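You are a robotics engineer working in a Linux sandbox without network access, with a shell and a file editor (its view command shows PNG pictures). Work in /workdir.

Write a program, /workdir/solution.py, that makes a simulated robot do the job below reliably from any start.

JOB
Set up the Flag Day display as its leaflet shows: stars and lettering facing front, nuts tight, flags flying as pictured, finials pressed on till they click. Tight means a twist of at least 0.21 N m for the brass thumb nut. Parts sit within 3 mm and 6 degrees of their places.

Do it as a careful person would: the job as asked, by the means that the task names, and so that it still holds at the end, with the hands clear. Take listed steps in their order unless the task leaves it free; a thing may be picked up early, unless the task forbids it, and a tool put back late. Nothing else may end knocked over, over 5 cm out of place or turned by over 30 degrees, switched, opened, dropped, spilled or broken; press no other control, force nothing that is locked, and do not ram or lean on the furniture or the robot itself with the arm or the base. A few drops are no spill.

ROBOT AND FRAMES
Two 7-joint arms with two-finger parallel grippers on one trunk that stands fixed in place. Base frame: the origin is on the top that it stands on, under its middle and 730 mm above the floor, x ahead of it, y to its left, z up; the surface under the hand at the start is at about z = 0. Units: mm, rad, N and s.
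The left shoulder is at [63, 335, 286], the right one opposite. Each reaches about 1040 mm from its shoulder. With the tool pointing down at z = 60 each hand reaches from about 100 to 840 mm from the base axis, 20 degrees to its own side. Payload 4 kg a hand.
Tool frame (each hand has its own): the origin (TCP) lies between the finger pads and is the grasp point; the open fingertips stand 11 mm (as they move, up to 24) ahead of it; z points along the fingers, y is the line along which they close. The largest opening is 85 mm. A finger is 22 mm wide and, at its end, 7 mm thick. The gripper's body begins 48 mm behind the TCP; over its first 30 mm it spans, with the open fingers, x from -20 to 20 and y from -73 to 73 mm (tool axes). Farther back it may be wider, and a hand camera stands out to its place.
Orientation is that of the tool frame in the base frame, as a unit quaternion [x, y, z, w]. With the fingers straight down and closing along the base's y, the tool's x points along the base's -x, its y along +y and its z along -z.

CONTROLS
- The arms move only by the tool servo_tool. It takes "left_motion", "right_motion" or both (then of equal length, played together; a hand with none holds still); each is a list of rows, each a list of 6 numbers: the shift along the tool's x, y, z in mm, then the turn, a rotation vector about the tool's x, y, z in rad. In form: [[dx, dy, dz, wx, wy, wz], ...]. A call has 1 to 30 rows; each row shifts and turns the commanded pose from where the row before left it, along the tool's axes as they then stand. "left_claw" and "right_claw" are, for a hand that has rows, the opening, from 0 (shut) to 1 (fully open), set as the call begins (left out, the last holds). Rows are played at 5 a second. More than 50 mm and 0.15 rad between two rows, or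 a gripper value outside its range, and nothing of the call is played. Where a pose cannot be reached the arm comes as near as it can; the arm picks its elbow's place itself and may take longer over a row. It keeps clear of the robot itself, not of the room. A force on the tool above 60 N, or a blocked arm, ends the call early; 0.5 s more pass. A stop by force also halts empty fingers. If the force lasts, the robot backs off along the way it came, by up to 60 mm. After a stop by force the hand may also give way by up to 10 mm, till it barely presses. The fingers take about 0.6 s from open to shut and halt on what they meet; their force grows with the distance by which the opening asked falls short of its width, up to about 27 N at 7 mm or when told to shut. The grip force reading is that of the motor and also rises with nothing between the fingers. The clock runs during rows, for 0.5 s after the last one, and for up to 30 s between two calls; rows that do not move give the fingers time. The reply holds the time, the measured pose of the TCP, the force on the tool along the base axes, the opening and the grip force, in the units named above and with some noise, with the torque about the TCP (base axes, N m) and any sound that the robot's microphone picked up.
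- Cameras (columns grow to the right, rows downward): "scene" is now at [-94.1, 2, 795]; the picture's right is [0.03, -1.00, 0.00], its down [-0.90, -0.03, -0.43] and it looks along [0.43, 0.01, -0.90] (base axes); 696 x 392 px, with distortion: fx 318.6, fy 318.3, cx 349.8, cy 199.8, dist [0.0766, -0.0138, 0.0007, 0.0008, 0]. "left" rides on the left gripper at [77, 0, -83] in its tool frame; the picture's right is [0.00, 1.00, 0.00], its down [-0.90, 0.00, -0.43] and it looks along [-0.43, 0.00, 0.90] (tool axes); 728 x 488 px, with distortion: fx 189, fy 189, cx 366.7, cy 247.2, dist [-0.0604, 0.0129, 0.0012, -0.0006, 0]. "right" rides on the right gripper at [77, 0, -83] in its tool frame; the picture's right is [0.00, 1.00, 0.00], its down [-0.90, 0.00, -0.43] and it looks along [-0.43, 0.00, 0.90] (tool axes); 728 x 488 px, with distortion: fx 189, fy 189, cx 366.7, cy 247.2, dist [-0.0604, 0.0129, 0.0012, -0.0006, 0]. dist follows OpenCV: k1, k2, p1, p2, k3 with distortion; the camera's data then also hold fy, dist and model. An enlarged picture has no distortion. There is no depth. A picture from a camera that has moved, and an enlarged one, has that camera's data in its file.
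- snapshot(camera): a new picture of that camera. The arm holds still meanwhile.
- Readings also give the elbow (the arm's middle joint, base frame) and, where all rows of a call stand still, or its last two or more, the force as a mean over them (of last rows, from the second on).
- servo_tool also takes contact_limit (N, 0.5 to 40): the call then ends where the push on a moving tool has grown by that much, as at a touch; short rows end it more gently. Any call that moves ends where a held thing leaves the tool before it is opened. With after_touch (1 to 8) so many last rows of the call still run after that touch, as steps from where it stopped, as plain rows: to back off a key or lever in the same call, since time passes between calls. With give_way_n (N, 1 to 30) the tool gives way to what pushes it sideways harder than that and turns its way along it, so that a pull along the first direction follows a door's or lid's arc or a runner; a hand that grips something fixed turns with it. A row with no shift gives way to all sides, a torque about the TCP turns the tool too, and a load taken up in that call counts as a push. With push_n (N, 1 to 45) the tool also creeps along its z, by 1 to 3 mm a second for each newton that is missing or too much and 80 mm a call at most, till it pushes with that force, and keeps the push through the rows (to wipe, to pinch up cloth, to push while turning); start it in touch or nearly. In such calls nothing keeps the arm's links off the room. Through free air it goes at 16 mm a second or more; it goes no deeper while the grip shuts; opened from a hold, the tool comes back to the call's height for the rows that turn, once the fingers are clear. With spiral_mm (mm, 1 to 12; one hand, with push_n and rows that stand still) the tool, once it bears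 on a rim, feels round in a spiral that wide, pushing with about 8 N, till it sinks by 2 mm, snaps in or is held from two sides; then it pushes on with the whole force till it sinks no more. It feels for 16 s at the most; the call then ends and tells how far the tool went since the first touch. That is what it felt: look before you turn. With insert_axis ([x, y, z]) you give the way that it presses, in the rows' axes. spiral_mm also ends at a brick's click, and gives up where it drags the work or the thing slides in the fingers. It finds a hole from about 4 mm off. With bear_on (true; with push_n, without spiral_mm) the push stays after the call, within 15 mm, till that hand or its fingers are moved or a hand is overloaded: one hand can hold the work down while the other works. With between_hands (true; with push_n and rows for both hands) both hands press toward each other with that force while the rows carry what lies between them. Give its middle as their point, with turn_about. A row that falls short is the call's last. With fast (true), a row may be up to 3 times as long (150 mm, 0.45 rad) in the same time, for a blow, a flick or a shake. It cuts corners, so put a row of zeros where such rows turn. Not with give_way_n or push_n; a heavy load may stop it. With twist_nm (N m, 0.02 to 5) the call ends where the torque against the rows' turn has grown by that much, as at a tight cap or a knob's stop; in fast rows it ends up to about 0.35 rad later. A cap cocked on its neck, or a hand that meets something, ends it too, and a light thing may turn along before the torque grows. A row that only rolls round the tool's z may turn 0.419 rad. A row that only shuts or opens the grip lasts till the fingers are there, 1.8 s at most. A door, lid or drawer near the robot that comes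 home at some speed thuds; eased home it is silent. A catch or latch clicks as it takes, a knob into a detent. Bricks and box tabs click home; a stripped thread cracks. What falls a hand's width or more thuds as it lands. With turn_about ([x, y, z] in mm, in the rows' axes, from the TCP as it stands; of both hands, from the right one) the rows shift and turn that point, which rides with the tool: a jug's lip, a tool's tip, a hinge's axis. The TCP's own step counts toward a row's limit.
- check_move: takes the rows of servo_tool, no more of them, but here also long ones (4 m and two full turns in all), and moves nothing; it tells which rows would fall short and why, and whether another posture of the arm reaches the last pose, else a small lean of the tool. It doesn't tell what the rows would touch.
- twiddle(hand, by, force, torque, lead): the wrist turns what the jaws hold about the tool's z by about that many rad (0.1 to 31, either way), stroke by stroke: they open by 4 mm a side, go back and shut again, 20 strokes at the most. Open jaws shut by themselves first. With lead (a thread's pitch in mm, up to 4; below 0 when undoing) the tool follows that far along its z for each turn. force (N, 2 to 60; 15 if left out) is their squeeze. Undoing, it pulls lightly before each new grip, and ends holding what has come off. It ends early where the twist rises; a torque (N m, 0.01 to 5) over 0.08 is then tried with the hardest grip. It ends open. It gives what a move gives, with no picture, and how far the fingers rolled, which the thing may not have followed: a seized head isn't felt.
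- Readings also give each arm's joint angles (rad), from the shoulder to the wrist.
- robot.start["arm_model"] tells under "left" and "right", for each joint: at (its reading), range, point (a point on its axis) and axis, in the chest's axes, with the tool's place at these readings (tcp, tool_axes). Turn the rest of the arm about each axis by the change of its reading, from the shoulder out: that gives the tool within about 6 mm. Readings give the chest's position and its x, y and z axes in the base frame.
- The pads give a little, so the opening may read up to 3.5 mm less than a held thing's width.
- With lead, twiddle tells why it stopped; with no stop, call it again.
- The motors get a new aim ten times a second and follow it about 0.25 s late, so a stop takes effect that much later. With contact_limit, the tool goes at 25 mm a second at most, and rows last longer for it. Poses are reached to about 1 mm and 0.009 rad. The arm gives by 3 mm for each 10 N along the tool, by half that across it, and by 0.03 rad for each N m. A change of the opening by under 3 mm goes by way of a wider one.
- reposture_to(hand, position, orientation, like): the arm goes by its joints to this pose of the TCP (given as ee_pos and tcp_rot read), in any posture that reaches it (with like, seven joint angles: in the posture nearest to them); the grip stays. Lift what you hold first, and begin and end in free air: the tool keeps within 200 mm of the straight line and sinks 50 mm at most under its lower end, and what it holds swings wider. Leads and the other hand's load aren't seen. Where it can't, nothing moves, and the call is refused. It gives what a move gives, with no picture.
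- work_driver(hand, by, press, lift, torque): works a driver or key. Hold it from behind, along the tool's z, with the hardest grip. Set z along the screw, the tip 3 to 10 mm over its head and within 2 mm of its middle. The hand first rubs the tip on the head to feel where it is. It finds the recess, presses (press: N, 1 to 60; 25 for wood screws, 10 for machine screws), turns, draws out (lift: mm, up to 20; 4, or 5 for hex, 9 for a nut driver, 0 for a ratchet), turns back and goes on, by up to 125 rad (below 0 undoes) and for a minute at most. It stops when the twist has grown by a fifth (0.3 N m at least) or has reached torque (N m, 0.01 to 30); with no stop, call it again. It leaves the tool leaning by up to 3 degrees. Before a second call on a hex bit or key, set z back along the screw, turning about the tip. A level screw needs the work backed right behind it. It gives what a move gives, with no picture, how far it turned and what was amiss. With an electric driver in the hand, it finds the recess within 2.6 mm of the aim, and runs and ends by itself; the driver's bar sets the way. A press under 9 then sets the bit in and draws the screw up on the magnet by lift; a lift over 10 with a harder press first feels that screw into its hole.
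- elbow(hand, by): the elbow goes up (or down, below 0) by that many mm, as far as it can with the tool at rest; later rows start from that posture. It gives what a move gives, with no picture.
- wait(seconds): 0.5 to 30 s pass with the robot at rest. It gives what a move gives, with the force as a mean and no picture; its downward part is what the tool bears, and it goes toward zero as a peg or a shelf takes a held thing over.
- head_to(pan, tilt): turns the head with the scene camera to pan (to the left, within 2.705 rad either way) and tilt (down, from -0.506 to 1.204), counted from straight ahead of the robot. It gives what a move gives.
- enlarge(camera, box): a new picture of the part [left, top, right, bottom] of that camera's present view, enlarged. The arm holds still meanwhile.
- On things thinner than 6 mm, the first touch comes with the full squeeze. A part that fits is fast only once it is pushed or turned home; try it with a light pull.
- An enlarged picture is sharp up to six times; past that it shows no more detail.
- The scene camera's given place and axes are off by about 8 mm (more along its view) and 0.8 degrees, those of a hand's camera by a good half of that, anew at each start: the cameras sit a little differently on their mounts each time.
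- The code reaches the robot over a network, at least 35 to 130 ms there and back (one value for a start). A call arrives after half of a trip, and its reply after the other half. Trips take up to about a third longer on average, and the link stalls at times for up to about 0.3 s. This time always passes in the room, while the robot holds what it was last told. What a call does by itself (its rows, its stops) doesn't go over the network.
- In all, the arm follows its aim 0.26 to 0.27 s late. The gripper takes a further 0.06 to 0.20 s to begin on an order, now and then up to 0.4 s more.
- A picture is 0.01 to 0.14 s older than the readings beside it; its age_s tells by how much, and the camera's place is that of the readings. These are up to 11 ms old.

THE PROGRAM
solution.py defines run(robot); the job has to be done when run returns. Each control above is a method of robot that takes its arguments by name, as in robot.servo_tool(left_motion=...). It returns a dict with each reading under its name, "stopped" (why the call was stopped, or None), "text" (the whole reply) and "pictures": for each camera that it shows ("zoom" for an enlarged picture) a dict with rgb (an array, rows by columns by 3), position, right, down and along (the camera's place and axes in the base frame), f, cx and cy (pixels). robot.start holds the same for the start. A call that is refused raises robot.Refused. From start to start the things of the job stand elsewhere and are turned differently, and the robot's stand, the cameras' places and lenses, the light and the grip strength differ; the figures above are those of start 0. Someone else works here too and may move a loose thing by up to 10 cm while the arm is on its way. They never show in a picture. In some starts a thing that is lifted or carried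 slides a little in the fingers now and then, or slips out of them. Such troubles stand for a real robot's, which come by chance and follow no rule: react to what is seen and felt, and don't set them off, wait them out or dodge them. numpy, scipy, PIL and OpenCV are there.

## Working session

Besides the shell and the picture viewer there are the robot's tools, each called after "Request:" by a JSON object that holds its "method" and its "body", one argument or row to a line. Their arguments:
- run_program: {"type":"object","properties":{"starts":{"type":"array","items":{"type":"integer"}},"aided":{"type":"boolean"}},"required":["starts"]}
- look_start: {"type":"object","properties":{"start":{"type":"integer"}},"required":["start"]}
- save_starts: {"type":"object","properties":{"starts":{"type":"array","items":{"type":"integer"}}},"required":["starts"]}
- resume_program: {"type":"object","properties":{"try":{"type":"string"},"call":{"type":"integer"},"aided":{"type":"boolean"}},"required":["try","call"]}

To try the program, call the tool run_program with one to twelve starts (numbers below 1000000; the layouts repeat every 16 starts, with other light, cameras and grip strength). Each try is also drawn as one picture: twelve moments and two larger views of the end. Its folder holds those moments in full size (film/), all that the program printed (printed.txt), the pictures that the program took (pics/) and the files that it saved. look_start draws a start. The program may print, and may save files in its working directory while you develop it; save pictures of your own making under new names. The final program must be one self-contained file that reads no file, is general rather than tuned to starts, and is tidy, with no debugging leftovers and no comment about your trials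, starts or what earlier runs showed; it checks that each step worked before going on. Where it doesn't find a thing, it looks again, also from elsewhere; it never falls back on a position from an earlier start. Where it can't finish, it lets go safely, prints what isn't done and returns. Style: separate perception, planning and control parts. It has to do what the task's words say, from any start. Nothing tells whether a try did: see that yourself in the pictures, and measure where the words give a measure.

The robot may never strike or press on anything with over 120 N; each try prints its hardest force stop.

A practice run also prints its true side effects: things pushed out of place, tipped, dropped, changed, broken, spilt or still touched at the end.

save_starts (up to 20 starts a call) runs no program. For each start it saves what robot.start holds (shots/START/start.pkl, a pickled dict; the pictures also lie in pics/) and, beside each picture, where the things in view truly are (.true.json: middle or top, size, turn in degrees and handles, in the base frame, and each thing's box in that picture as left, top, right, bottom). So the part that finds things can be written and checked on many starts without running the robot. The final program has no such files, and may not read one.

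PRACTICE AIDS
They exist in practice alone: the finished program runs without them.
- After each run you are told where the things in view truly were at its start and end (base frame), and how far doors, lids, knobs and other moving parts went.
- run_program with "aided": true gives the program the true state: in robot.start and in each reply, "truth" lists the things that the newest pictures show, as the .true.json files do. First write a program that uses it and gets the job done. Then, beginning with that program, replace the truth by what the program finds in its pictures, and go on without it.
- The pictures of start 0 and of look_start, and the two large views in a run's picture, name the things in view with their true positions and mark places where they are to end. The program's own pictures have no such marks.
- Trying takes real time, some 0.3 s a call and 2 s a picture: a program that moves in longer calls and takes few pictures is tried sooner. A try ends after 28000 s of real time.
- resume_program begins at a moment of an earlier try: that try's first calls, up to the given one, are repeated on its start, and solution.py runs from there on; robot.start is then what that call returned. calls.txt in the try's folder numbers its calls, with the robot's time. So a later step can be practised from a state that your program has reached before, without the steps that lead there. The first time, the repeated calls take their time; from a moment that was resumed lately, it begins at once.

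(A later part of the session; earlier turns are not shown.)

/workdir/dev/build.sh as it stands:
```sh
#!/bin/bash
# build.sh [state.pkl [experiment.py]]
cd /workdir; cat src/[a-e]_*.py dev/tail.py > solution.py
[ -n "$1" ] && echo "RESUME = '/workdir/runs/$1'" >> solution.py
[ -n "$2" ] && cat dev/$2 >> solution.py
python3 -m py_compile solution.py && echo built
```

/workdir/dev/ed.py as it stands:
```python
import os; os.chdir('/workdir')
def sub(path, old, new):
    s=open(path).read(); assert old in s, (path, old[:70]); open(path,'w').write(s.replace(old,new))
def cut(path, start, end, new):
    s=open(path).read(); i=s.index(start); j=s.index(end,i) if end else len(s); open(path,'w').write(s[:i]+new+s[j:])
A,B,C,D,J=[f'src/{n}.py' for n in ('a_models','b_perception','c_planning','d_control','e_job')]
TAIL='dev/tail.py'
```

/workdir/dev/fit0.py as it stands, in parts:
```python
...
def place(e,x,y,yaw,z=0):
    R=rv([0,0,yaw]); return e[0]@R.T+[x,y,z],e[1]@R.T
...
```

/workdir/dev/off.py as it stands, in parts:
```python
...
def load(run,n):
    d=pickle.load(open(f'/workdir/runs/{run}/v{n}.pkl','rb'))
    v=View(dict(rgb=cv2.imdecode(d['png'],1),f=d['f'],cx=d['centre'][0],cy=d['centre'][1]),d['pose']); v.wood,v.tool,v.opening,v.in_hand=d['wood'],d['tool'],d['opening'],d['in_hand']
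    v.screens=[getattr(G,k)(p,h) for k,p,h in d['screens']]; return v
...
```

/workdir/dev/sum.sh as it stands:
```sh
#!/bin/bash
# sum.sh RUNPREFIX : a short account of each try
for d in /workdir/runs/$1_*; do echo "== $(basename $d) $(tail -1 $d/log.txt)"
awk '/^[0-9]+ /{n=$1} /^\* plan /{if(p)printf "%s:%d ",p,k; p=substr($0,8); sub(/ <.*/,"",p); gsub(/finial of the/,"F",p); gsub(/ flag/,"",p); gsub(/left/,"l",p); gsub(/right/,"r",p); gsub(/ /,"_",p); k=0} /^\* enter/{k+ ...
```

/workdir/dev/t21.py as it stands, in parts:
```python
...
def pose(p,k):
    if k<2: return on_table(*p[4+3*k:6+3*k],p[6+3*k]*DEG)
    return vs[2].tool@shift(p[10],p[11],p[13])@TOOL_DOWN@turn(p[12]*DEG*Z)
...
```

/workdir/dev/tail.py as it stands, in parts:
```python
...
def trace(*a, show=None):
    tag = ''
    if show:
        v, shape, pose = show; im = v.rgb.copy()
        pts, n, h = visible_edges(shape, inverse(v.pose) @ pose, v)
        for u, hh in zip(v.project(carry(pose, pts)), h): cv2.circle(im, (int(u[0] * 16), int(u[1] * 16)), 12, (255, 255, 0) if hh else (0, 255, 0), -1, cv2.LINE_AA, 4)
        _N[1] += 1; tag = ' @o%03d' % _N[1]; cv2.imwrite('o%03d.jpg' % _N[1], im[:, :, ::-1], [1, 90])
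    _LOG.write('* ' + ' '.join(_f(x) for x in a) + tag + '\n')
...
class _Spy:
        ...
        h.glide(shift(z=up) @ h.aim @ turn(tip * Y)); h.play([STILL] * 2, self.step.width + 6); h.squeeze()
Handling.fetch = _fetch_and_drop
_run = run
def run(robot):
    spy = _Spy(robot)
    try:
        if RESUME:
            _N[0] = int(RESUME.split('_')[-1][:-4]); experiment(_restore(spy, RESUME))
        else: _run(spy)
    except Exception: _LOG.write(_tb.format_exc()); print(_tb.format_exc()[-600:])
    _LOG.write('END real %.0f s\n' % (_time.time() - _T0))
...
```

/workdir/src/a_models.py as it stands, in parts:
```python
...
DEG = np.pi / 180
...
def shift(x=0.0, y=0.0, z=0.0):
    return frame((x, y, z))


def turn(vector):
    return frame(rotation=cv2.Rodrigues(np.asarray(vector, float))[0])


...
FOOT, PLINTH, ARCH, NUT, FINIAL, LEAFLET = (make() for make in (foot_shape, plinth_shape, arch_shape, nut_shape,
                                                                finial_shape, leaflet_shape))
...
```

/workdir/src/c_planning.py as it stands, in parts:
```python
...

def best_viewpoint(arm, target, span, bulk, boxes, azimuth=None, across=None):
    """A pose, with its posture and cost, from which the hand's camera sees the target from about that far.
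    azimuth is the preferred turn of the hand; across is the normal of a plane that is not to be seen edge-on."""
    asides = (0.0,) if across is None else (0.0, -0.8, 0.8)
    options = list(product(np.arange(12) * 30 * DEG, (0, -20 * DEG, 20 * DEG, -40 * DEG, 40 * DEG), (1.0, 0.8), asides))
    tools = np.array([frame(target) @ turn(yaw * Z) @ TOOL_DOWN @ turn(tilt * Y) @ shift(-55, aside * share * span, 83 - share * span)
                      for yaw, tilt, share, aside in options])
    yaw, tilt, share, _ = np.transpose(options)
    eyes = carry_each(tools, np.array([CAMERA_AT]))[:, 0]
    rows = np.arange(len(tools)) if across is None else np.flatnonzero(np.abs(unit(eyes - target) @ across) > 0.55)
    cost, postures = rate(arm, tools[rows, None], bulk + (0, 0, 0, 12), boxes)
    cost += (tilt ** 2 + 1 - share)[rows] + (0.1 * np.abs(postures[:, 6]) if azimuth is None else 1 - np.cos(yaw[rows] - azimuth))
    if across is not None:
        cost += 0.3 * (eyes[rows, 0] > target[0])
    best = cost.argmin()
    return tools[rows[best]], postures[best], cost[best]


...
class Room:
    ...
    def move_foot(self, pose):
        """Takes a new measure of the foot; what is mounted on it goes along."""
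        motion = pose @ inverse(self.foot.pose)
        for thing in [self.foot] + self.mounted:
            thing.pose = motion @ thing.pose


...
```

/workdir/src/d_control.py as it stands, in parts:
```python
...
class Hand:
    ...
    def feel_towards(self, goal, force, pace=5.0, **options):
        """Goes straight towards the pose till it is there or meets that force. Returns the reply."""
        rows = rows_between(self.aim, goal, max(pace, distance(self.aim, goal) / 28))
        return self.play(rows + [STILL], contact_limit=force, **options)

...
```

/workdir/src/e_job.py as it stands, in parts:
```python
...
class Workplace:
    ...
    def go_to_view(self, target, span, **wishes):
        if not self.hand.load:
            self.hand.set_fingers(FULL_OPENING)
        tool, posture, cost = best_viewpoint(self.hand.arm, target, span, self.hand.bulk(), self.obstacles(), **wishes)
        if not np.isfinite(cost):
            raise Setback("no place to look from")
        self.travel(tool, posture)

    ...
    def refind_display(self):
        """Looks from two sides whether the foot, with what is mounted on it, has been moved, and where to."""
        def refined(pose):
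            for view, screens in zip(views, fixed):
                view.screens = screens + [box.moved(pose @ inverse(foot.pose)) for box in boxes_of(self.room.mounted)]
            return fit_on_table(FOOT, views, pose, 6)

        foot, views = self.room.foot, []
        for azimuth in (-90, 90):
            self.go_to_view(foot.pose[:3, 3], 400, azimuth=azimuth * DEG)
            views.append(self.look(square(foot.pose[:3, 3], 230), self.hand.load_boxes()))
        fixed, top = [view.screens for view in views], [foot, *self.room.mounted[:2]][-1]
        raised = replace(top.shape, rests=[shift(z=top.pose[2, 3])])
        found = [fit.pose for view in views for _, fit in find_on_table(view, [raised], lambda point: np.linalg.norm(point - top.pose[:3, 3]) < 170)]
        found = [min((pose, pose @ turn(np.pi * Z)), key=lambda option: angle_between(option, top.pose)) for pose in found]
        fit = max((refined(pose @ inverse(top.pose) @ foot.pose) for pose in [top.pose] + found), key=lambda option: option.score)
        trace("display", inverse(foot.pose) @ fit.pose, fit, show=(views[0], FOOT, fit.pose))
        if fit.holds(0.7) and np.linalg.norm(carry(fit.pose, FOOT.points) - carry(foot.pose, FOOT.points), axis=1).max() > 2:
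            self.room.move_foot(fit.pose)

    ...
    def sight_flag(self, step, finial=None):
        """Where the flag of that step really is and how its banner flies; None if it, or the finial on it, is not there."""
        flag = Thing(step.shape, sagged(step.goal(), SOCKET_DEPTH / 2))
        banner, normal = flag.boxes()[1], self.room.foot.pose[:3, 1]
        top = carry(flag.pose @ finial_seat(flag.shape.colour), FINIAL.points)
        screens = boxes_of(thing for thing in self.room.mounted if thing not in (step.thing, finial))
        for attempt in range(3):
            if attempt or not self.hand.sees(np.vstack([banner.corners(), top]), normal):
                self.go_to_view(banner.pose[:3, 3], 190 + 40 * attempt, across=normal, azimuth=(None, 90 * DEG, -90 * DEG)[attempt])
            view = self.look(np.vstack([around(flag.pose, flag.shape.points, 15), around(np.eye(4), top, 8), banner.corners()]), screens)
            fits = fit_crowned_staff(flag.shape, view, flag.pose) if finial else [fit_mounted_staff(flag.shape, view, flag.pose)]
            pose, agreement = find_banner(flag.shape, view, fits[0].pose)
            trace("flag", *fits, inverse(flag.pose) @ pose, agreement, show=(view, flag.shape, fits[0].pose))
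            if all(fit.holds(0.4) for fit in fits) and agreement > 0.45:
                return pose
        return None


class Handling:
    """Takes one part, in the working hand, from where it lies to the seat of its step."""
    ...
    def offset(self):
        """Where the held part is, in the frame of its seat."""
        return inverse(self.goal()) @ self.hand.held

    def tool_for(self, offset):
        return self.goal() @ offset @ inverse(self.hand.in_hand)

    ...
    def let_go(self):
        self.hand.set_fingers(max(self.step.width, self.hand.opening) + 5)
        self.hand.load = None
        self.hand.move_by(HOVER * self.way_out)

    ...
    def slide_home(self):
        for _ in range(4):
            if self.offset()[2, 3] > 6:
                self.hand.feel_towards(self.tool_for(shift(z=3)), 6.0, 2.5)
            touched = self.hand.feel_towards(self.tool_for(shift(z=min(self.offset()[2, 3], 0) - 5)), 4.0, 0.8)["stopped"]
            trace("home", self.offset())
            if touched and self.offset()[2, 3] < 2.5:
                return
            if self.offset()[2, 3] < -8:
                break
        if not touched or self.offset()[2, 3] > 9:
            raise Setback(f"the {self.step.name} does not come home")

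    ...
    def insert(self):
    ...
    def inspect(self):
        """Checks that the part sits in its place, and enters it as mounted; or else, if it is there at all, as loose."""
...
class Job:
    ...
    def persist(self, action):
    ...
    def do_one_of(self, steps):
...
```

View /tmp/a.png

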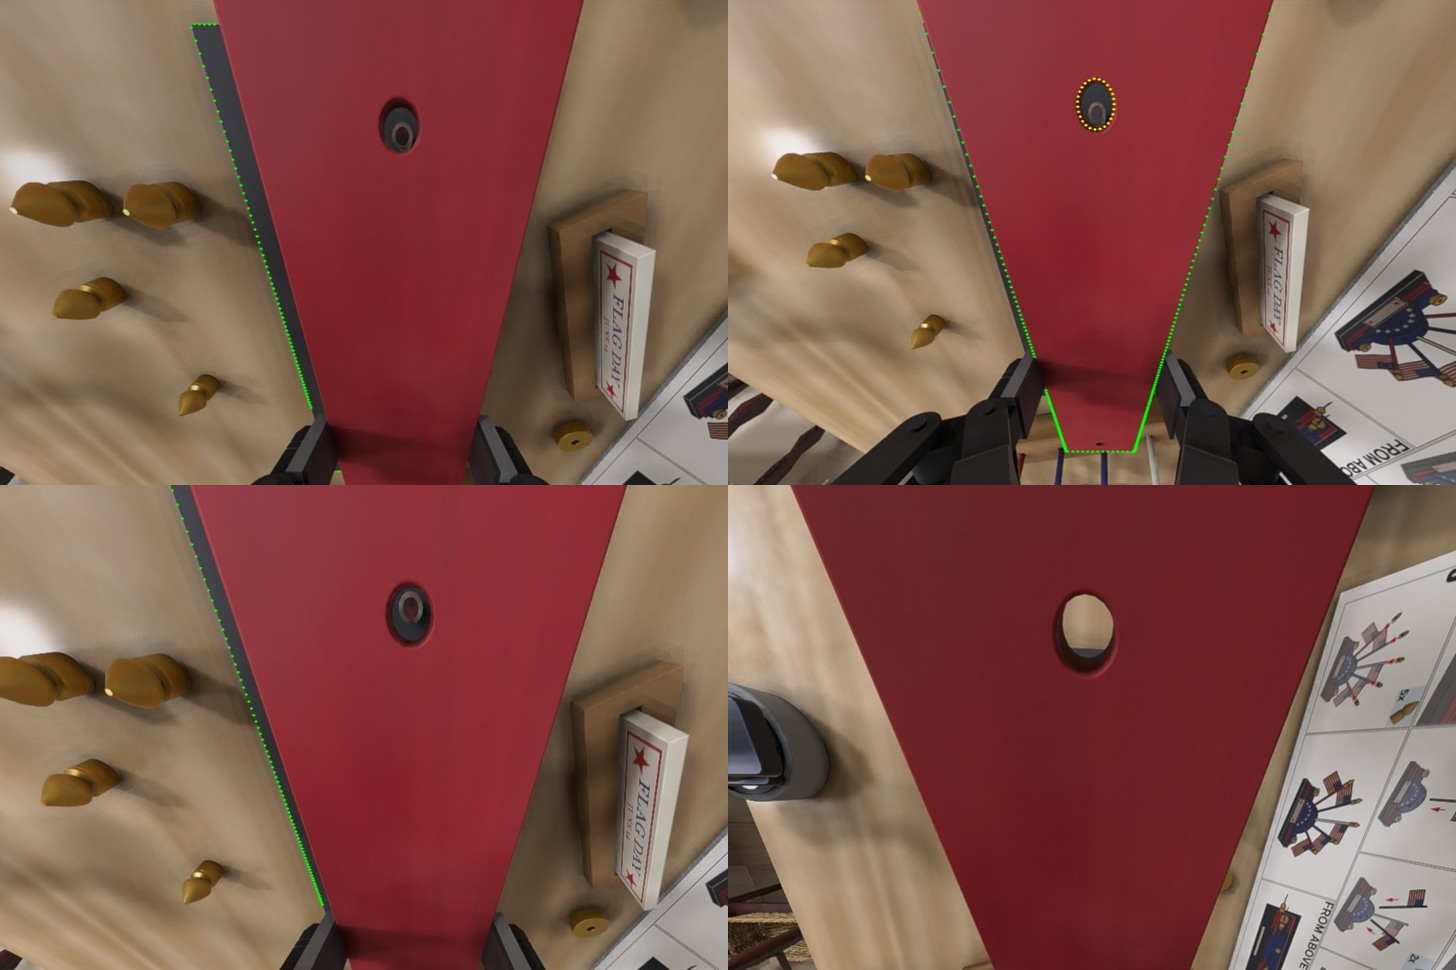

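```bash
cd /workdir/dev; cat > /tmp/e.py <<'E'
from ed import *
sub(C,'''def best_viewpoint(arm, target, span, bulk, boxes, azimuth=None, across=None):
    """A pose, with its posture and cost, from which the hand's camera sees the target from about that far.
    azimuth is the preferred turn of the hand; across is the normal of a plane that is not to be seen edge-on."""
    asides = (0.0,) if across is None else (0.0, -0.8, 0.8)
''','''def best_viewpoint(arm, target, span, bulk, boxes, azimuth=None, across=None, asides=(0.0,)):
    """A pose, with its posture and cost, from which the hand's camera sees the target from about that far.
    azimuth is the preferred turn of the hand; across is the normal of a plane that is not to be seen edge-on;
    asides tells how far to the side of the picture the target may be, in spans."""
''')
sub(J,'''                self.go_to_view(banner.pose[:3, 3], 190 + 40 * attempt, across=normal, azimuth=(None, 90 * DEG, -90 * DEG)[attempt])
''','''                azimuth = (None, 90 * DEG, -90 * DEG)[attempt]
                self.go_to_view(banner.pose[:3, 3], 190 + 40 * attempt, azimuth=azimuth, across=normal, asides=(0.0, -0.8, 0.8))
''')
sub(J,'''        foot, views = self.room.foot, []
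        for azimuth in (-90, 90):
            self.go_to_view(foot.pose[:3, 3], 400, azimuth=azimuth * DEG)
''','''        foot, views = self.room.foot, []
        span, sides = (320, [(-0.7, 0.7)] * 2) if self.hand.load in (PLINTH, ARCH) else (400, [(0.0,)] * 2)     # these block the view ahead
        for azimuth, asides in zip((-90, 90), sides):
            self.go_to_view(foot.pose[:3, 3], span, azimuth=azimuth * DEG, asides=asides)
''')
sub(J,'''        span, sides = (320, [(-0.7, 0.7)] * 2) if self.hand.load in (PLINTH, ARCH) else (400, [(0.0,)] * 2)     # these block the view ahead
        for azimuth, asides in zip((-90, 90), sides):
''','''        span, asides = (320, (-0.7, 0.7)) if self.hand.load in (PLINTH, ARCH) else (400, (0.0,))    # these block the view ahead
        for azimuth in (-90, 90):
''')
sub(J,'''        for _ in range(4):
            if self.offset()[2, 3] > 6:
                self.hand.feel_towards(self.tool_for(shift(z=3)), 6.0, 2.5)
            touched = self.hand.feel_towards(self.tool_for(shift(z=min(self.offset()[2, 3], 0) - 5)), 4.0, 0.8)["stopped"]
''','''        for force in (4.0, 6.0, 10.0, 14.0, 14.0):
            if self.offset()[2, 3] > 6:
                self.hand.feel_towards(self.tool_for(shift(z=3)), force + 2, 2.5)
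            touched = self.hand.feel_towards(self.tool_for(shift(z=min(self.offset()[2, 3], 0) - 5)), force, 0.8)["stopped"]
''')
sub(TAIL,'''Handling.fetch = _fetch_and_drop''','''    if 'truth' in self.place.link.robot.first and self.step.name in SHIFT:
        dx, dy, a = SHIFT.pop(self.step.name); trace('TEST SHIFT', self.room.foot.pose); self.room.move_foot(shift(dx, dy) @ self.room.foot.pose @ turn(a * Z))
SHIFT = {}
Handling.fetch = _fetch_and_drop''')
E
PYTHONPATH=. python3 /tmp/e.py; cat > x1.py <<'E'
def experiment(job):
    H = job.handling; H.insert(); H.let_go(); H.inspect(); job.handling = None
    job.place.link.robot.first = dict(job.place.link.robot.first, truth=1)
    SHIFT['arch'] = (-50, 40, 0.2); SHIFT['left nut'] = (30, -60, -0.1); SHIFT['right nut'] = (40, 10, 0.1)
    for steps in job.stages[1:3]:
        while todo := [step for step in steps if step.thing is None]:
            job.persist(lambda: job.do_one_of(todo))
E
./build.sh 032_start8/state_38.pkl x1.py
```

```text
built
```

Request:
{"method": "resume_program", "body": {
  "try": "032_start8",
  "call": 38,
  "aided": true
}}

```text
start 8: the program ran to its end; ended at 482 s after 168 calls; force stops 0; side effects: none; picture: runs/033_start8/film.png
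truly, at the start (base frame, mm): cast iron foot middle [338.0, -44.0, 27.0], turned -92.0 degrees; red plinth middle [247.0, 170.0, 6.0], turned 178.0 degrees; starred arch middle [563.0, 229.0, 32.0], turned -151.0 degrees; red-staffed tin flag middle [197.0, -326.0, 84.0], turned -74.0 degrees; blue-staffed tin flag middle [304.0, -296.0, 91.0], turned -74.0 degrees; white-staffed tin flag middle [412.0, -265.0, 99.0], turned -74.0 degrees; blue-staffed tin flag middle [358.0, -280.0, 91.0], turned -74.0 degrees; red-staffed tin flag middle [251.0, -311.0, 84.0], turned -74.0 degrees; flag day plaque middle [463.0, -27.0, 26.0], turned -66.0 degrees; gilt finial middle [181.0, -6.0, 17.0], turned 161.0 degrees; gilt finial middle [203.0, 37.0, 17.0], turned -173.0 degrees; gilt finial middle [246.0, 35.0, 17.0], turned 164.0 degrees; gilt finial middle [204.0, -76.0, 17.0], turned 12.0 degrees; gilt finial middle [250.0, -157.0, 17.0], turned 155.0 degrees; brass thumb nut middle [449.0, 109.0, 7.0], turned -173.0 degrees; brass thumb nut middle [489.0, -136.0, 7.0], turned 165.0 degrees
truly, at the end (base frame, mm): cast iron foot middle [338.0, -44.0, 27.0], turned -92.0 degrees; red plinth middle [350.0, -45.0, 24.0], turned -92.0 degrees; starred arch middle [350.0, -45.0, 62.0], turned -92.0 degrees; red-staffed tin flag middle [197.0, -326.0, 84.0], turned -74.0 degrees; blue-staffed tin flag middle [304.0, -296.0, 91.0], turned -74.0 degrees; white-staffed tin flag middle [412.0, -265.0, 99.0], turned -74.0 degrees; blue-staffed tin flag middle [358.0, -280.0, 91.0], turned -74.0 degrees; red-staffed tin flag middle [251.0, -311.0, 84.0], turned -74.0 degrees; flag day plaque middle [463.0, -27.0, 26.0], turned -66.0 degrees; gilt finial middle [181.0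, -6.0, 17.0], turned 161.0 degrees; gilt finial middle [203.0, 37.0, 17.0], turned -173.0 degrees; gilt finial middle [246.0, 35.0, 17.0], turned 164.0 degrees; gilt finial middle [204.0, -76.0, 17.0], turned 12.0 degrees; gilt finial middle [250.0, -157.0, 17.0], turned 155.0 degrees; brass thumb nut middle [347.0, -142.0, 51.0], turned 121.0 degrees; brass thumb nut middle [353.0, 54.0, 51.0], turned 121.0 degrees
```

```bash
cd /workdir/runs/033_start8; grep -v '^[0-9]* \(servo\|repos\|enlar\)\|stroke\|truth' log.txt | cut -c1-190 | head -70
```

```text
* enter [0.0, 0.0] <0.14 0.09 28.19 | 0.05 0.20 -0.09>
* home <0.19 0.21 -0.25 | -0.01 -0.37 0.00>
* inspect plinth <349.75 -43.82 17.80 | 0.00 0.00 88.07> fit[sup 1.00/0.92 n 215 v [-0.11  0.06 -0.47] mr [-2.   0.9  0. ] sd [0.05 0.06 0.36]] @o001
# checkpoint 45
* plan arch right 0.14 <4.16 0.00 41.56 | 180.00 -12.00 180.00>
* pick arch <563.24 229.13 -0.00 | 0.00 0.00 -151.09> fit[sup 1.00/1.00 n 213 v [0.06 0.44 0.  ] mr [ 0.   0.  -0.2] sd [0.05 0.04 0.  ]] @o002
* TEST SHIFT <337.76 -43.41 0.00 | 0.00 0.00 -91.93>
* in hand <-0.18 -0.15 0.11 | 0.24 -0.38 0.01> fit[sup 0.97/0.94 n 156 v [-0.38 -0.27  0.12] mr [ 4.2 -6.6  0.2] sd [0.06 0.09 0.09]] @o003
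* base [0.0, 0.03, 0.0] fit[sup 0.06/0.00 n 5 v [0.   0.03 0.  ] mr [ 0.   0.  -0.2] sd [1.   0.47 0.  ]] @o004
* display <48.23 43.26 0.00 | 0.00 0.00 -11.25> fit[sup 0.78/0.45 n 277 v [ 0.1 -0.9  0. ] mr [0.  0.  1.1] sd [0.06 0.09 0.  ]] @o005
* in hand <0.03 -0.15 0.08 | -0.12 -0.04 -0.04> fit[sup 0.97/0.93 n 155 v [ 0.01 -0.09  0.09] mr [-2.1 -0.6 -0.7] sd [0.06 0.09 0.09]] @o006
* base [-0.2, -1.05, 0.0] fit[sup 1.00/1.00 n 83 v [-0.25 -1.05  0.  ] mr [ 0.   0.  -4.3] sd [0.11 0.16 0.  ]] @o007
# checkpoint 67
* enter [0.0, 0.0] <0.67 0.14 14.61 | 0.00 -0.15 0.08>
* home <0.03 0.26 1.01 | 0.00 -0.15 0.08>
* inspect arch <350.40 -44.19 29.80 | 0.00 0.00 -91.73> fit[sup 0.94/0.87 n 198 v [ 0.15 -0.13  0.51] mr [ 7.4 -2.1  0. ] sd [0.07 0.09 0.22]] @o008
# checkpoint 74
* plan left nut right 0.08 <-0.00 0.00 26.75 | 180.00 0.00 180.00>
* pick left nut <489.23 -136.78 -0.00 | 0.00 0.00 -122.03> fit[sup 0.95/0.84 n 114 v [-0.06  0.56  0.  ] mr [ 0.   0.  24.6] sd [0.03 0.03 0.  ]] @o009
* TEST SHIFT <338.40 -43.83 0.00 | 0.00 0.00 -91.73>
* in hand <0.18 -0.21 -0.00 | 0.28 -0.65 8.66> fit[sup 0.91/0.74 n 130 v [ 0.06 -0.23  0.  ] mr [  5.7 -10.9 151.2] sd [0.08 0.04 0.1 ]] @o010
* base [-0.41, 1.49, 0.0] fit[sup 0.02/0.00 n 3 v [-0.46  1.07  0.  ] mr [ 0.   0.  -4.3] sd [0.28 0.55 0.  ]] @o011
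* display <-56.00 -37.81 -0.00 | 0.00 0.00 5.48> fit[sup 0.95/0.88 n 274 v [-0.22  0.63  0.  ] mr [0.  0.  0.1] sd [0.07 0.13 0.  ]] @o012
* in hand <0.11 -0.00 -0.00 | 0.24 -0.34 -0.03> fit[sup 0.94/0.86 n 134 v [ 0.06 -0.04  0.  ] mr [ 5.1 -5.3 -0.6] sd [0.09 0.04 0.1 ]] @o013
* base [-0.24, -0.4, 0.0] fit[sup 0.91/0.73 n 115 v [-0.23 -0.37  0.  ] mr [0.  0.  0.3] sd [0.05 0.09 0.  ]] @o014
# checkpoint 95
* touch off <0.61 3.68 9.91 | 0.17 -0.07 0.24>
* in hand <-0.20 0.07 -0.01 | 0.23 0.07 0.19> fit[sup 0.94/0.81 n 135 v [-0.19  0.   -0.01] mr [3.8 1.9 3.3] sd [0.08 0.04 0.1 ]] @o015
* enter [0.0, 0.0] <0.36 -0.38 6.59 | 0.02 -0.16 -0.18>
* roll -2.70 2.60
* twists [0.34, 0.45, 0.56, 0.42, 0.19, 0.08, -0.08, 0.45, 0.51, -0.03, 0.18, 0.01, -0.07, 0.56, 0.16, 0.24]
* inspect left nut <353.56 54.13 43.80 | 0.00 0.00 -121.98> fit[sup 0.99/0.97 n 119 v [ 0.12 -0.66  0.52] mr [  -7.2    3.6 -215.3] sd [0.31 0.12 0.7 ]] @o016
# checkpoint 137
* plan right nut right 0.09 <-0.00 0.00 26.75 | 180.00 0.00 180.00>
* pick right nut <449.49 109.03 -0.00 | 0.00 0.00 -131.32> fit[sup 0.95/0.82 n 115 v [-0.28  0.19  0.  ] mr [ 0.   0.  43.6] sd [0.03 0.03 0.  ]] @o017
* TEST SHIFT <338.18 -43.40 -0.00 | 0.00 0.00 -91.98>
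* in hand <-0.31 -0.24 0.01 | -0.08 0.71 -0.47> fit[sup 0.90/0.74 n 154 v [-0.19 -0.22  0.01] mr [-1.4 12.3 -8.2] sd [0.08 0.03 0.1 ]] @o018
* base [1.15, 0.93, 0.0] fit[sup 0.04/0.00 n 6 v [ 1.3  -0.22  0.  ] mr [ 0.   0.  11.7] sd [0.38 0.23 0.  ]] @o019
* display <6.86 -40.60 0.00 | 0.00 0.00 -5.76> fit[sup 0.94/0.91 n 274 v [-0.33  0.59  0.  ] mr [0.  0.  0.6] sd [0.07 0.14 0.  ]] @o020
* in hand <0.10 0.06 0.01 | 0.20 0.20 0.54> fit[sup 0.97/0.94 n 166 v [0.13 0.02 0.01] mr [3.6 3.5 9.5] sd [0.08 0.03 0.1 ]] @o021
* base [0.71, 0.18, 0.0] fit[sup 0.99/0.95 n 176 v [0.72 0.11 0.  ] mr [0.  0.  0.7] sd [0.11 0.04 0.  ]] @o022
# checkpoint 158
* touch off <0.06 3.72 9.83 | 0.10 -0.15 0.06>
* in hand <-0.28 0.04 -0.02 | 0.14 -0.23 -0.19> fit[sup 0.97/0.91 n 168 v [-0.31  0.01 -0.02] mr [ 2.4 -4.  -3.3] sd [0.08 0.03 0.1 ]] @o023
* enter [0.0, 0.0] <-0.12 -0.33 6.38 | -0.07 0.29 -0.13>
* roll -2.70 1.10
* twists [-0.14, 0.23, 0.42, 0.54, 0.39, 0.39, 0.21, 0.08, -0.07, 0.43, 0.44, 0.18, 0.17, -0.03, 0.16, 0.47]
* inspect right nut <346.67 -141.26 43.80 | 0.00 0.00 -152.01> fit[sup 0.77/0.61 n 93 v [0.27 0.35 0.98] mr [  -6.5   -2.9 -186.7] sd [0.32 0.15 0.71]] @o024
END real 611 s
```

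```bash
cd /workdir/dev; python3 - <<'E'
import json,glob
for s in (7,13,14,2):
    f=glob.glob(f'/workdir/shots/{s}/pics/*scene*.true.json')[0]; t=json.load(open(f)); t=t['things'] if isinstance(t,dict) else t
    print(s,[ (x['centre']) for x in t if 'foot' in x['name']])
E
cat > /tmp/e.py <<'E'
from ed import *
sub(TAIL,'''    spy = _Spy(robot)
''','''    spy = _Spy(robot)
    t = robot.start.get('truth')
    for x in ((t['things'] if isinstance(t, dict) else t) if t else []):
        for k, v in DROPS.items():
            if 'foot' in x['name'] and np.linalg.norm(np.array(x['centre'][:2]) - k) < 4: DROP.update(v)
''')
sub(TAIL,'SHIFT = {}\n','SHIFT = {}; DROPS = {}\n')
E
PYTHONPATH=. python3 /tmp/e.py
```

```text
7 [[343.0, -369.0, 27.0]]
13 [[344.0, -234.0, 27.0]]
14 [[289.0, -72.0, 27.0]]
2 [[348.0, -67.0, 27.0]]
```

```bash
cd /workdir/dev; ./build.sh; cat >> ../solution.py <<'E'
DROPS = {(343,-369): {'left nut': (30,0), 'plaque': (15,0), 'finial of the left red flag': (30,0.3), 'finial of the white flag': (35,0)},
         (344,-234): {'right nut': (40,0.2), 'white flag': (0,0), 'finial of the right red flag': (40,0.1), 'finial of the left blue flag': (25,0.6)},
         (289,-72): {'plinth': (30,0), 'right blue flag': (-8,0), 'left red flag': (10,0)},
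         (348,-67): {'arch': (35,0), 'plaque': (5,0), 'left blue flag': (15,0)}}
E
```

```text
built
```

Request:
{"method": "run_program", "body": {
  "starts": [7,13,14,2],
  "aided": true
}}

```text
start 7: the program ran to its end; ended at 1450 s after 585 calls; force stops 0; side effects: none; picture: runs/034_start7/film.png
truly, at the start (base frame, mm): cast iron foot middle [343.0, -369.0, 27.0], turned -100.0 degrees; red plinth middle [327.0, -101.0, 6.0], turned -3.0 degrees; starred arch middle [186.0, 33.0, 32.0], turned 12.0 degrees; red-staffed tin flag middle [214.0, -668.0, 84.0], turned -82.0 degrees; blue-staffed tin flag middle [325.0, -652.0, 91.0], turned -82.0 degrees; white-staffed tin flag middle [436.0, -636.0, 99.0], turned -82.0 degrees; blue-staffed tin flag middle [381.0, -644.0, 91.0], turned -82.0 degrees; red-staffed tin flag middle [270.0, -660.0, 84.0], turned -82.0 degrees; flag day plaque middle [473.0, -314.0, 26.0], turned -94.0 degrees; gilt finial middle [287.0, -208.0, 17.0], turned -154.0 degrees; gilt finial middle [350.0, -166.0, 17.0], turned -172.0 degrees; gilt finial middle [238.0, -348.0, 17.0], turned -162.0 degrees; gilt finial middle [197.0, -385.0, 17.0], turned -9.0 degrees; gilt finial middle [243.0, -482.0, 17.0], turned 168.0 degrees; brass thumb nut middle [480.0, -196.0, 7.0], turned -58.0 degrees; brass thumb nut middle [458.0, -469.0, 7.0], turned -178.0 degrees
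truly, at the end (base frame, mm): cast iron foot middle [343.0, -369.0, 27.0], turned -99.0 degrees; red plinth middle [355.0, -371.0, 24.0], turned 81.0 degrees; starred arch middle [355.0, -372.0, 62.0], turned -100.0 degrees; red-staffed tin flag middle [324.0, -471.0, 80.0], turned -98.0 degrees; blue-staffed tin flag middle [345.0, -451.0, 122.0], turned -97.0 degrees; white-staffed tin flag middle [365.0, -413.0, 153.0], turned -98.0 degrees; blue-staffed tin flag middle [377.0, -295.0, 122.0], turned 67.0 degrees; red-staffed tin flag middle [361.0, -268.0, 80.0], turned 76.0 degrees; flag day plaque middle [303.0, -362.0, 27.0], turned -99.0 degrees; gilt finial middle [344.0, -453.0, 219.0], turned 142.0 degrees; gilt finial middle [367.0, -236.0, 164.0], turned -101.0 degrees; gilt finial middle [225.0, -366.0, 8.0], turned 48.0 degrees; gilt finial middle [371.0, -291.0, 218.0], turned 137.0 degrees; gilt finial middle [319.0, -503.0, 164.0], turned 106.0 degrees; brass thumb nut middle [371.0, -274.0, 51.0], turned -99.0 degrees; brass thumb nut middle [339.0, -468.0, 51.0], turned 110.0 degrees
Stopped, because the part for the finial of the white flag cannot be got at. Not done: finial of the white flag.

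start 13: the program ran to its end; ended at 430 s after 186 calls; force stops 0; side effects: none; picture: runs/034_start13/film.png
truly, at the start (base frame, mm): cast iron foot middle [344.0, -234.0, 27.0], turned -100.0 degrees; red plinth middle [264.0, -21.0, 6.0], turned 3.0 degrees; starred arch middle [228.0, 77.0, 32.0], turned 170.0 degrees; red-staffed tin flag middle [200.0, -496.0, 84.0], turned -120.0 degrees; blue-staffed tin flag middle [297.0, -553.0, 91.0], turned -120.0 degrees; white-staffed tin flag middle [393.0, -610.0, 99.0], turned -120.0 degrees; blue-staffed tin flag middle [345.0, -581.0, 91.0], turned -120.0 degrees; red-staffed tin flag middle [248.0, -524.0, 84.0], turned -120.0 degrees; flag day plaque middle [484.0, -242.0, 26.0], turned -101.0 degrees; gilt finial middle [170.0, -231.0, 17.0], turned 147.0 degrees; gilt finial middle [191.0, -189.0, 17.0], turned 96.0 degrees; gilt finial middle [218.0, -241.0, 17.0], turned -159.0 degrees; gilt finial middle [226.0, -284.0, 17.0], turned -140.0 degrees; gilt finial middle [195.0, -373.0, 17.0], turned 147.0 degrees; brass thumb nut middle [472.0, -116.0, 7.0], turned 161.0 degrees; brass thumb nut middle [493.0, -341.0, 7.0], turned -152.0 degrees
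truly, at the end (base frame, mm): cast iron foot middle [344.0, -234.0, 27.0], turned -100.0 degrees; red plinth middle [355.0, -236.0, 24.0], turned 80.0 degrees; starred arch middle [356.0, -236.0, 62.0], turned -100.0 degrees; red-staffed tin flag middle [200.0, -496.0, 84.0], turned -120.0 degrees; blue-staffed tin flag middle [297.0, -553.0, 91.0], turned -120.0 degrees; white-staffed tin flag middle [393.0, -610.0, 99.0], turned -120.0 degrees; blue-staffed tin flag middle [345.0, -581.0, 91.0], turned -120.0 degrees; red-staffed tin flag middle [248.0, -524.0, 84.0], turned -120.0 degrees; flag day plaque middle [483.0, -242.0, 26.0], turned -101.0 degrees; gilt finial middle [170.0, -231.0, 17.0], turned 147.0 degrees; gilt finial middle [191.0, -189.0, 17.0], turned 96.0 degrees; gilt finial middle [218.0, -241.0, 17.0], turned -159.0 degrees; gilt finial middle [226.0, -284.0, 17.0], turned -140.0 degrees; gilt finial middle [195.0, -373.0, 17.0], turned 147.0 degrees; brass thumb nut middle [373.0, -139.0, 51.0], turned 110.0 degrees; brass thumb nut middle [504.0, -300.0, 15.0], turned 157.0 degrees
Stopped, because no part for the right nut is to be found. Not done: right nut, plaque, white flag, right blue flag, left blue flag, right red flag, left red flag, finial of the left red flag, finial of the right red flag, finial of the left blue flag, finial of the right blue flag, finial of the white flag.

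start 14: the program ran to its end; ended at 806 s after 353 calls; force stops 0; side effects: none; picture: runs/034_start14/film.png
truly, at the start (base frame, mm): cast iron foot middle [289.0, -72.0, 27.0], turned -91.0 degrees; red plinth middle [276.0, 137.0, 6.0], turned -7.0 degrees; starred arch middle [216.0, 245.0, 32.0], turned 7.0 degrees; red-staffed tin flag middle [204.0, -345.0, 84.0], turned -110.0 degrees; blue-staffed tin flag middle [309.0, -384.0, 91.0], turned -110.0 degrees; white-staffed tin flag middle [414.0, -423.0, 99.0], turned -110.0 degrees; blue-staffed tin flag middle [361.0, -403.0, 91.0], turned -110.0 degrees; red-staffed tin flag middle [256.0, -365.0, 84.0], turned -110.0 degrees; flag day plaque middle [423.0, -96.0, 26.0], turned -81.0 degrees; gilt finial middle [108.0, -24.0, 17.0], turned -176.0 degrees; gilt finial middle [187.0, 4.0, 17.0], turned 180.0 degrees; gilt finial middle [169.0, -57.0, 17.0], turned -28.0 degrees; gilt finial middle [193.0, -132.0, 17.0], turned -160.0 degrees; gilt finial middle [191.0, -243.0, 17.0], turned -167.0 degrees; brass thumb nut middle [430.0, 47.0, 7.0], turned 172.0 degrees; brass thumb nut middle [344.0, -238.0, 7.0], turned -166.0 degrees
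truly, at the end (base frame, mm): cast iron foot middle [289.0, -72.0, 27.0], turned -91.0 degrees; red plinth middle [300.0, -72.0, 24.0], turned -91.0 degrees; starred arch middle [300.0, -72.0, 62.0], turned -90.0 degrees; red-staffed tin flag middle [220.0, -513.0, 3.0], turned 79.0 degrees; blue-staffed tin flag middle [302.0, 8.0, 122.0], turned 88.0 degrees; white-staffed tin flag middle [317.0, -111.0, 153.0], turned -88.0 degrees; blue-staffed tin flag middle [302.0, -151.0, 122.0], turned -88.0 degrees; red-staffed tin flag middle [283.0, -175.0, 81.0], turned -91.0 degrees; flag day plaque middle [248.0, -71.0, 27.0], turned -90.0 degrees; gilt finial middle [108.0, -24.0, 17.0], turned -176.0 degrees; gilt finial middle [187.0, 4.0, 17.0], turned 180.0 degrees; gilt finial middle [169.0, -57.0, 17.0], turned -28.0 degrees; gilt finial middle [193.0, -132.0, 17.0], turned -160.0 degrees; gilt finial middle [191.0, -243.0, 17.0], turned -167.0 degrees; brass thumb nut middle [301.0, 26.0, 51.0], turned 160.0 degrees; brass thumb nut middle [300.0, -170.0, 51.0], turned 122.0 degrees
Stopped, because no part for the left red flag is to be found. Not done: left red flag, finial of the left red flag, finial of the right red flag, finial of the left blue flag, finial of the right blue flag, finial of the white flag.

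start 2: the program ran to its end; ended at 686 s after 306 calls; force stops 0; side effects: none; picture: runs/034_start2/film.png
truly, at the start (base frame, mm): cast iron foot middle [348.0, -67.0, 27.0], turned -87.0 degrees; red plinth middle [360.0, 150.0, 6.0], turned 0.0 degrees; starred arch middle [273.0, 284.0, 32.0], turned -32.0 degrees; red-staffed tin flag middle [215.0, -335.0, 84.0], turned -89.0 degrees; blue-staffed tin flag middle [327.0, -333.0, 91.0], turned -89.0 degrees; white-staffed tin flag middle [439.0, -332.0, 99.0], turned -89.0 degrees; blue-staffed tin flag middle [383.0, -333.0, 91.0], turned -89.0 degrees; red-staffed tin flag middle [271.0, -334.0, 84.0], turned -89.0 degrees; flag day plaque middle [471.0, -27.0, 26.0], turned -98.0 degrees; gilt finial middle [189.0, 16.0, 17.0], turned 155.0 degrees; gilt finial middle [195.0, -51.0, 17.0], turned -175.0 degrees; gilt finial middle [251.0, 39.0, 17.0], turned -58.0 degrees; gilt finial middle [251.0, -36.0, 17.0], turned 178.0 degrees; gilt finial middle [220.0, -162.0, 17.0], turned 153.0 degrees; brass thumb nut middle [485.0, 84.0, 7.0], turned -160.0 degrees; brass thumb nut middle [478.0, -146.0, 7.0], turned 154.0 degrees
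truly, at the end (base frame, mm): cast iron foot middle [347.0, -67.0, 27.0], turned -87.0 degrees; red plinth middle [360.0, -67.0, 24.0], turned 93.0 degrees; starred arch middle [359.0, -66.0, 62.0], turned -87.0 degrees; red-staffed tin flag middle [215.0, -335.0, 84.0], turned -89.0 degrees; blue-staffed tin flag middle [327.0, -333.0, 91.0], turned -89.0 degrees; white-staffed tin flag middle [439.0, -332.0, 99.0], turned -89.0 degrees; blue-staffed tin flag middle [383.0, -333.0, 91.0], turned -89.0 degrees; red-staffed tin flag middle [271.0, -334.0, 84.0], turned -89.0 degrees; flag day plaque middle [306.0, -46.0, 35.0], turned -87.0 degrees; gilt finial middle [189.0, 16.0, 17.0], turned 155.0 degrees; gilt finial middle [195.0, -51.0, 17.0], turned -175.0 degrees; gilt finial middle [251.0, 39.0, 17.0], turned -58.0 degrees; gilt finial middle [251.0, -36.0, 17.0], turned 178.0 degrees; gilt finial middle [220.0, -162.0, 17.0], turned 153.0 degrees; brass thumb nut middle [364.0, -165.0, 51.0], turned 13.0 degrees; brass thumb nut middle [355.0, 31.0, 51.0], turned 98.0 degrees
Stopped, because no part for the plaque is to be found. Not done: plaque, white flag, right blue flag, left blue flag, right red flag, left red flag, finial of the left red flag, finial of the right red flag, finial of the left blue flag, finial of the right blue flag, finial of the white flag.
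```

```bash
cd /workdir/dev; ./sum.sh 034 | cut -c1-400; cd ../runs; for s in 7 13 14 2; do echo == $s; grep -n 'TEST DROP' 034_start$s/log.txt | cut -c1-60 | tr '\n' ' '; done
```

```text
== 034_start13 END real 493 s
plinth_r_0.40:1 arch_r_0.09:1 l_nut_r_0.09:1 
 !139[r_nut_r_0.35] * sb: the right nut slipped out of the fingers 
 !139[r_nut_r_0.35] * SETBACK the right nut slipped out of the fingers 
 !184[r_nut_r_0.35] * STOPPED no part for the right nut is to be found r_nut_r_0.35:0
== 034_start14 END real 925 s

 !29[plinth_r_0.36] * SETBACK the part for the plinth is not where it was plinth_r_0.36:0 
 !46[plinth_r_0.36] * sb: the plinth slipped out of the fingers 
 !46[plinth_r_0.36] * SETBACK the plinth slipped out of the fingers plinth_r_0.36:0 
 !51[plinth_r_0.72] * SETBACK the part for the plinth is not where it was plinth_r_0.72:0 plinth_r_0.36:1 arch_r_0.11:1 l_nut_r_0.10:1 r_nut_r_0.47:1 plaque_r_1.05:1 white_r_0.07:1 
 !258[r_blue_r_0.78] * sb: the right blue flag slipped out of the fingers 
 !258[r_blue_r_0.78] * SETBACK the right blue flag slipped out of the fingers r_blue_r_0.78:0 r_blue_r_0.78:1 l_blue_r_0.18:1 
 !311[r_red_r_1.09] REFUSED r_red_r_1.09:2 
 !336[l_red_r_0.51] 336 servo {claw: 0.16} 2r0 r t764 p[223.9 -314.0 222.5] F[0.5 0.1 0.3] w13.7 g0  heard=thud 
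 !340[l_red_r_0.51] * sb: the left red flag slipped out of the fingers 
 !340[l_red_r_0.51] * SETBACK the left red flag slipped out of the fingers 
 !347[l_red_r_0.51] * SETBACK no flag is seen in the rack 
 !351[l_red_r_0.51] * STOPPED no part for the left red flag is to be found l_red_r_0.51:0
== 034_start2 END real 804 s
plinth_r_0.37:1 
 !57[arch_r_0.07] * sb: the arch slipped out of the fingers 
 !57[arch_r_0.07] * SETBACK the arch slipped out of the fingers arch_r_0.07:0 arch_r_0.07:1 l_nut_r_0.10:1 
 !148[r_nut_r_0.17] * SETBACK the fingers missed the part for the right nut r_nut_r_0.17:0 r_nut_r_0.50:1 
 !222[plaque_r_1.04] * sb: the plaque slipped out of the fingers 
 !222[plaque_r_1.04] * SETBACK the plaque slipped out of the fingers plaque_r_1.04:0 
 !259[plaque_r_1.04] * MISPLACED <-0.04 -0.69 8.02 | -0.74 2.84 -0.02> 
 !259[plaque_r_1.04] * SETBACK the plaque sits askew plaque_r_1.04:1 
 !265[standing_plaque_r_0.94] * SETBACK the part for the plaque is not where it was 
 !304[standing_plaque_r_0.94] * STOPPED no part for the plaque is to be found standing_plaque_r_0.94:0
== 034_start7 END real 1901 s
plinth_r_0.43:1 arch_r_0.17:1 
 !76[l_nut_r_0.12] * sb: the left nut slipped out of the fingers 
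 !76[l_nut_r_0.12] * SETBACK the left nut slipped out of the fingers l_nut_r_0.12:0 l_nut_r_0.12:1 r_nut_r_0.14:1 
 !206[plaque_r_1.06] * sb: the plaque slipped out of the fingers 
 !206[plaque_r_1.06] * SETBACK the plaque slipped out of the fingers plaque_r_1.06:0 plaque_r_1.06:1 white_r_0.12:1 r_blue_r_0.31:1 l_blue_r_0.13:1 r_red_r_0.37:1 l_red_r_0.25:1 F_r_red_r_0.40:1 F_r_blue_r_0.18:1 
 !380[F_white_r_0.07] * sb: the finial of the white flag slipped out of the fingers 
 !380[F_white_r_0.07] * SETBACK the finial of the white flag slipped out of the fingers F_white_r_0.07:0 
 !387[F_white_r_1.77] * SETBACK the part for the finial of the white flag is not where it was F_white_r_1.77:0 F_l_blue_r_0.52:1 
 !441[F_l_red_l_0.54] * sb: the finial of the left red flag slipped out of the fingers 
 !441[F_l_red_l_0.54] * SETBACK the finial of the left red flag slipped out of the fingers F_l_red_l_0.54:0 
 !481[F_l_red_l_0.16] * sb: the finial of the left red flag does not go in 
 !483[F_l_red_l_0.16] REFUSED 
 !502[F_l_red_l_0.16] 502 servo {claw: 0.25} 2r0 l t1167 p[362.8 -223.6 180.3] F[0.5 0.3 -0.3] w20.7 g0  heard=thud 
 !507[F_l_red_l_0.16] * sb: the finial of the left red flag does not click F_l_red_l_0.16:8 F_l_red_l_0.85:1 F_white_r_2.70:0 F_white_r_3.30:0
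== 7
134:* TEST DROP 30 0 331:* TEST DROP 15 0 600:* TEST DROP 35 0 685:* TEST DROP 30 0.30 == 13
217:* TEST DROP 40 0.20 == 14
97:* TEST DROP 30 0 402:* TEST DROP -8 0 525:* TEST DROP 10 0 == 2
110:* TEST DROP 35 0 370:* TEST DROP 5 0 
```

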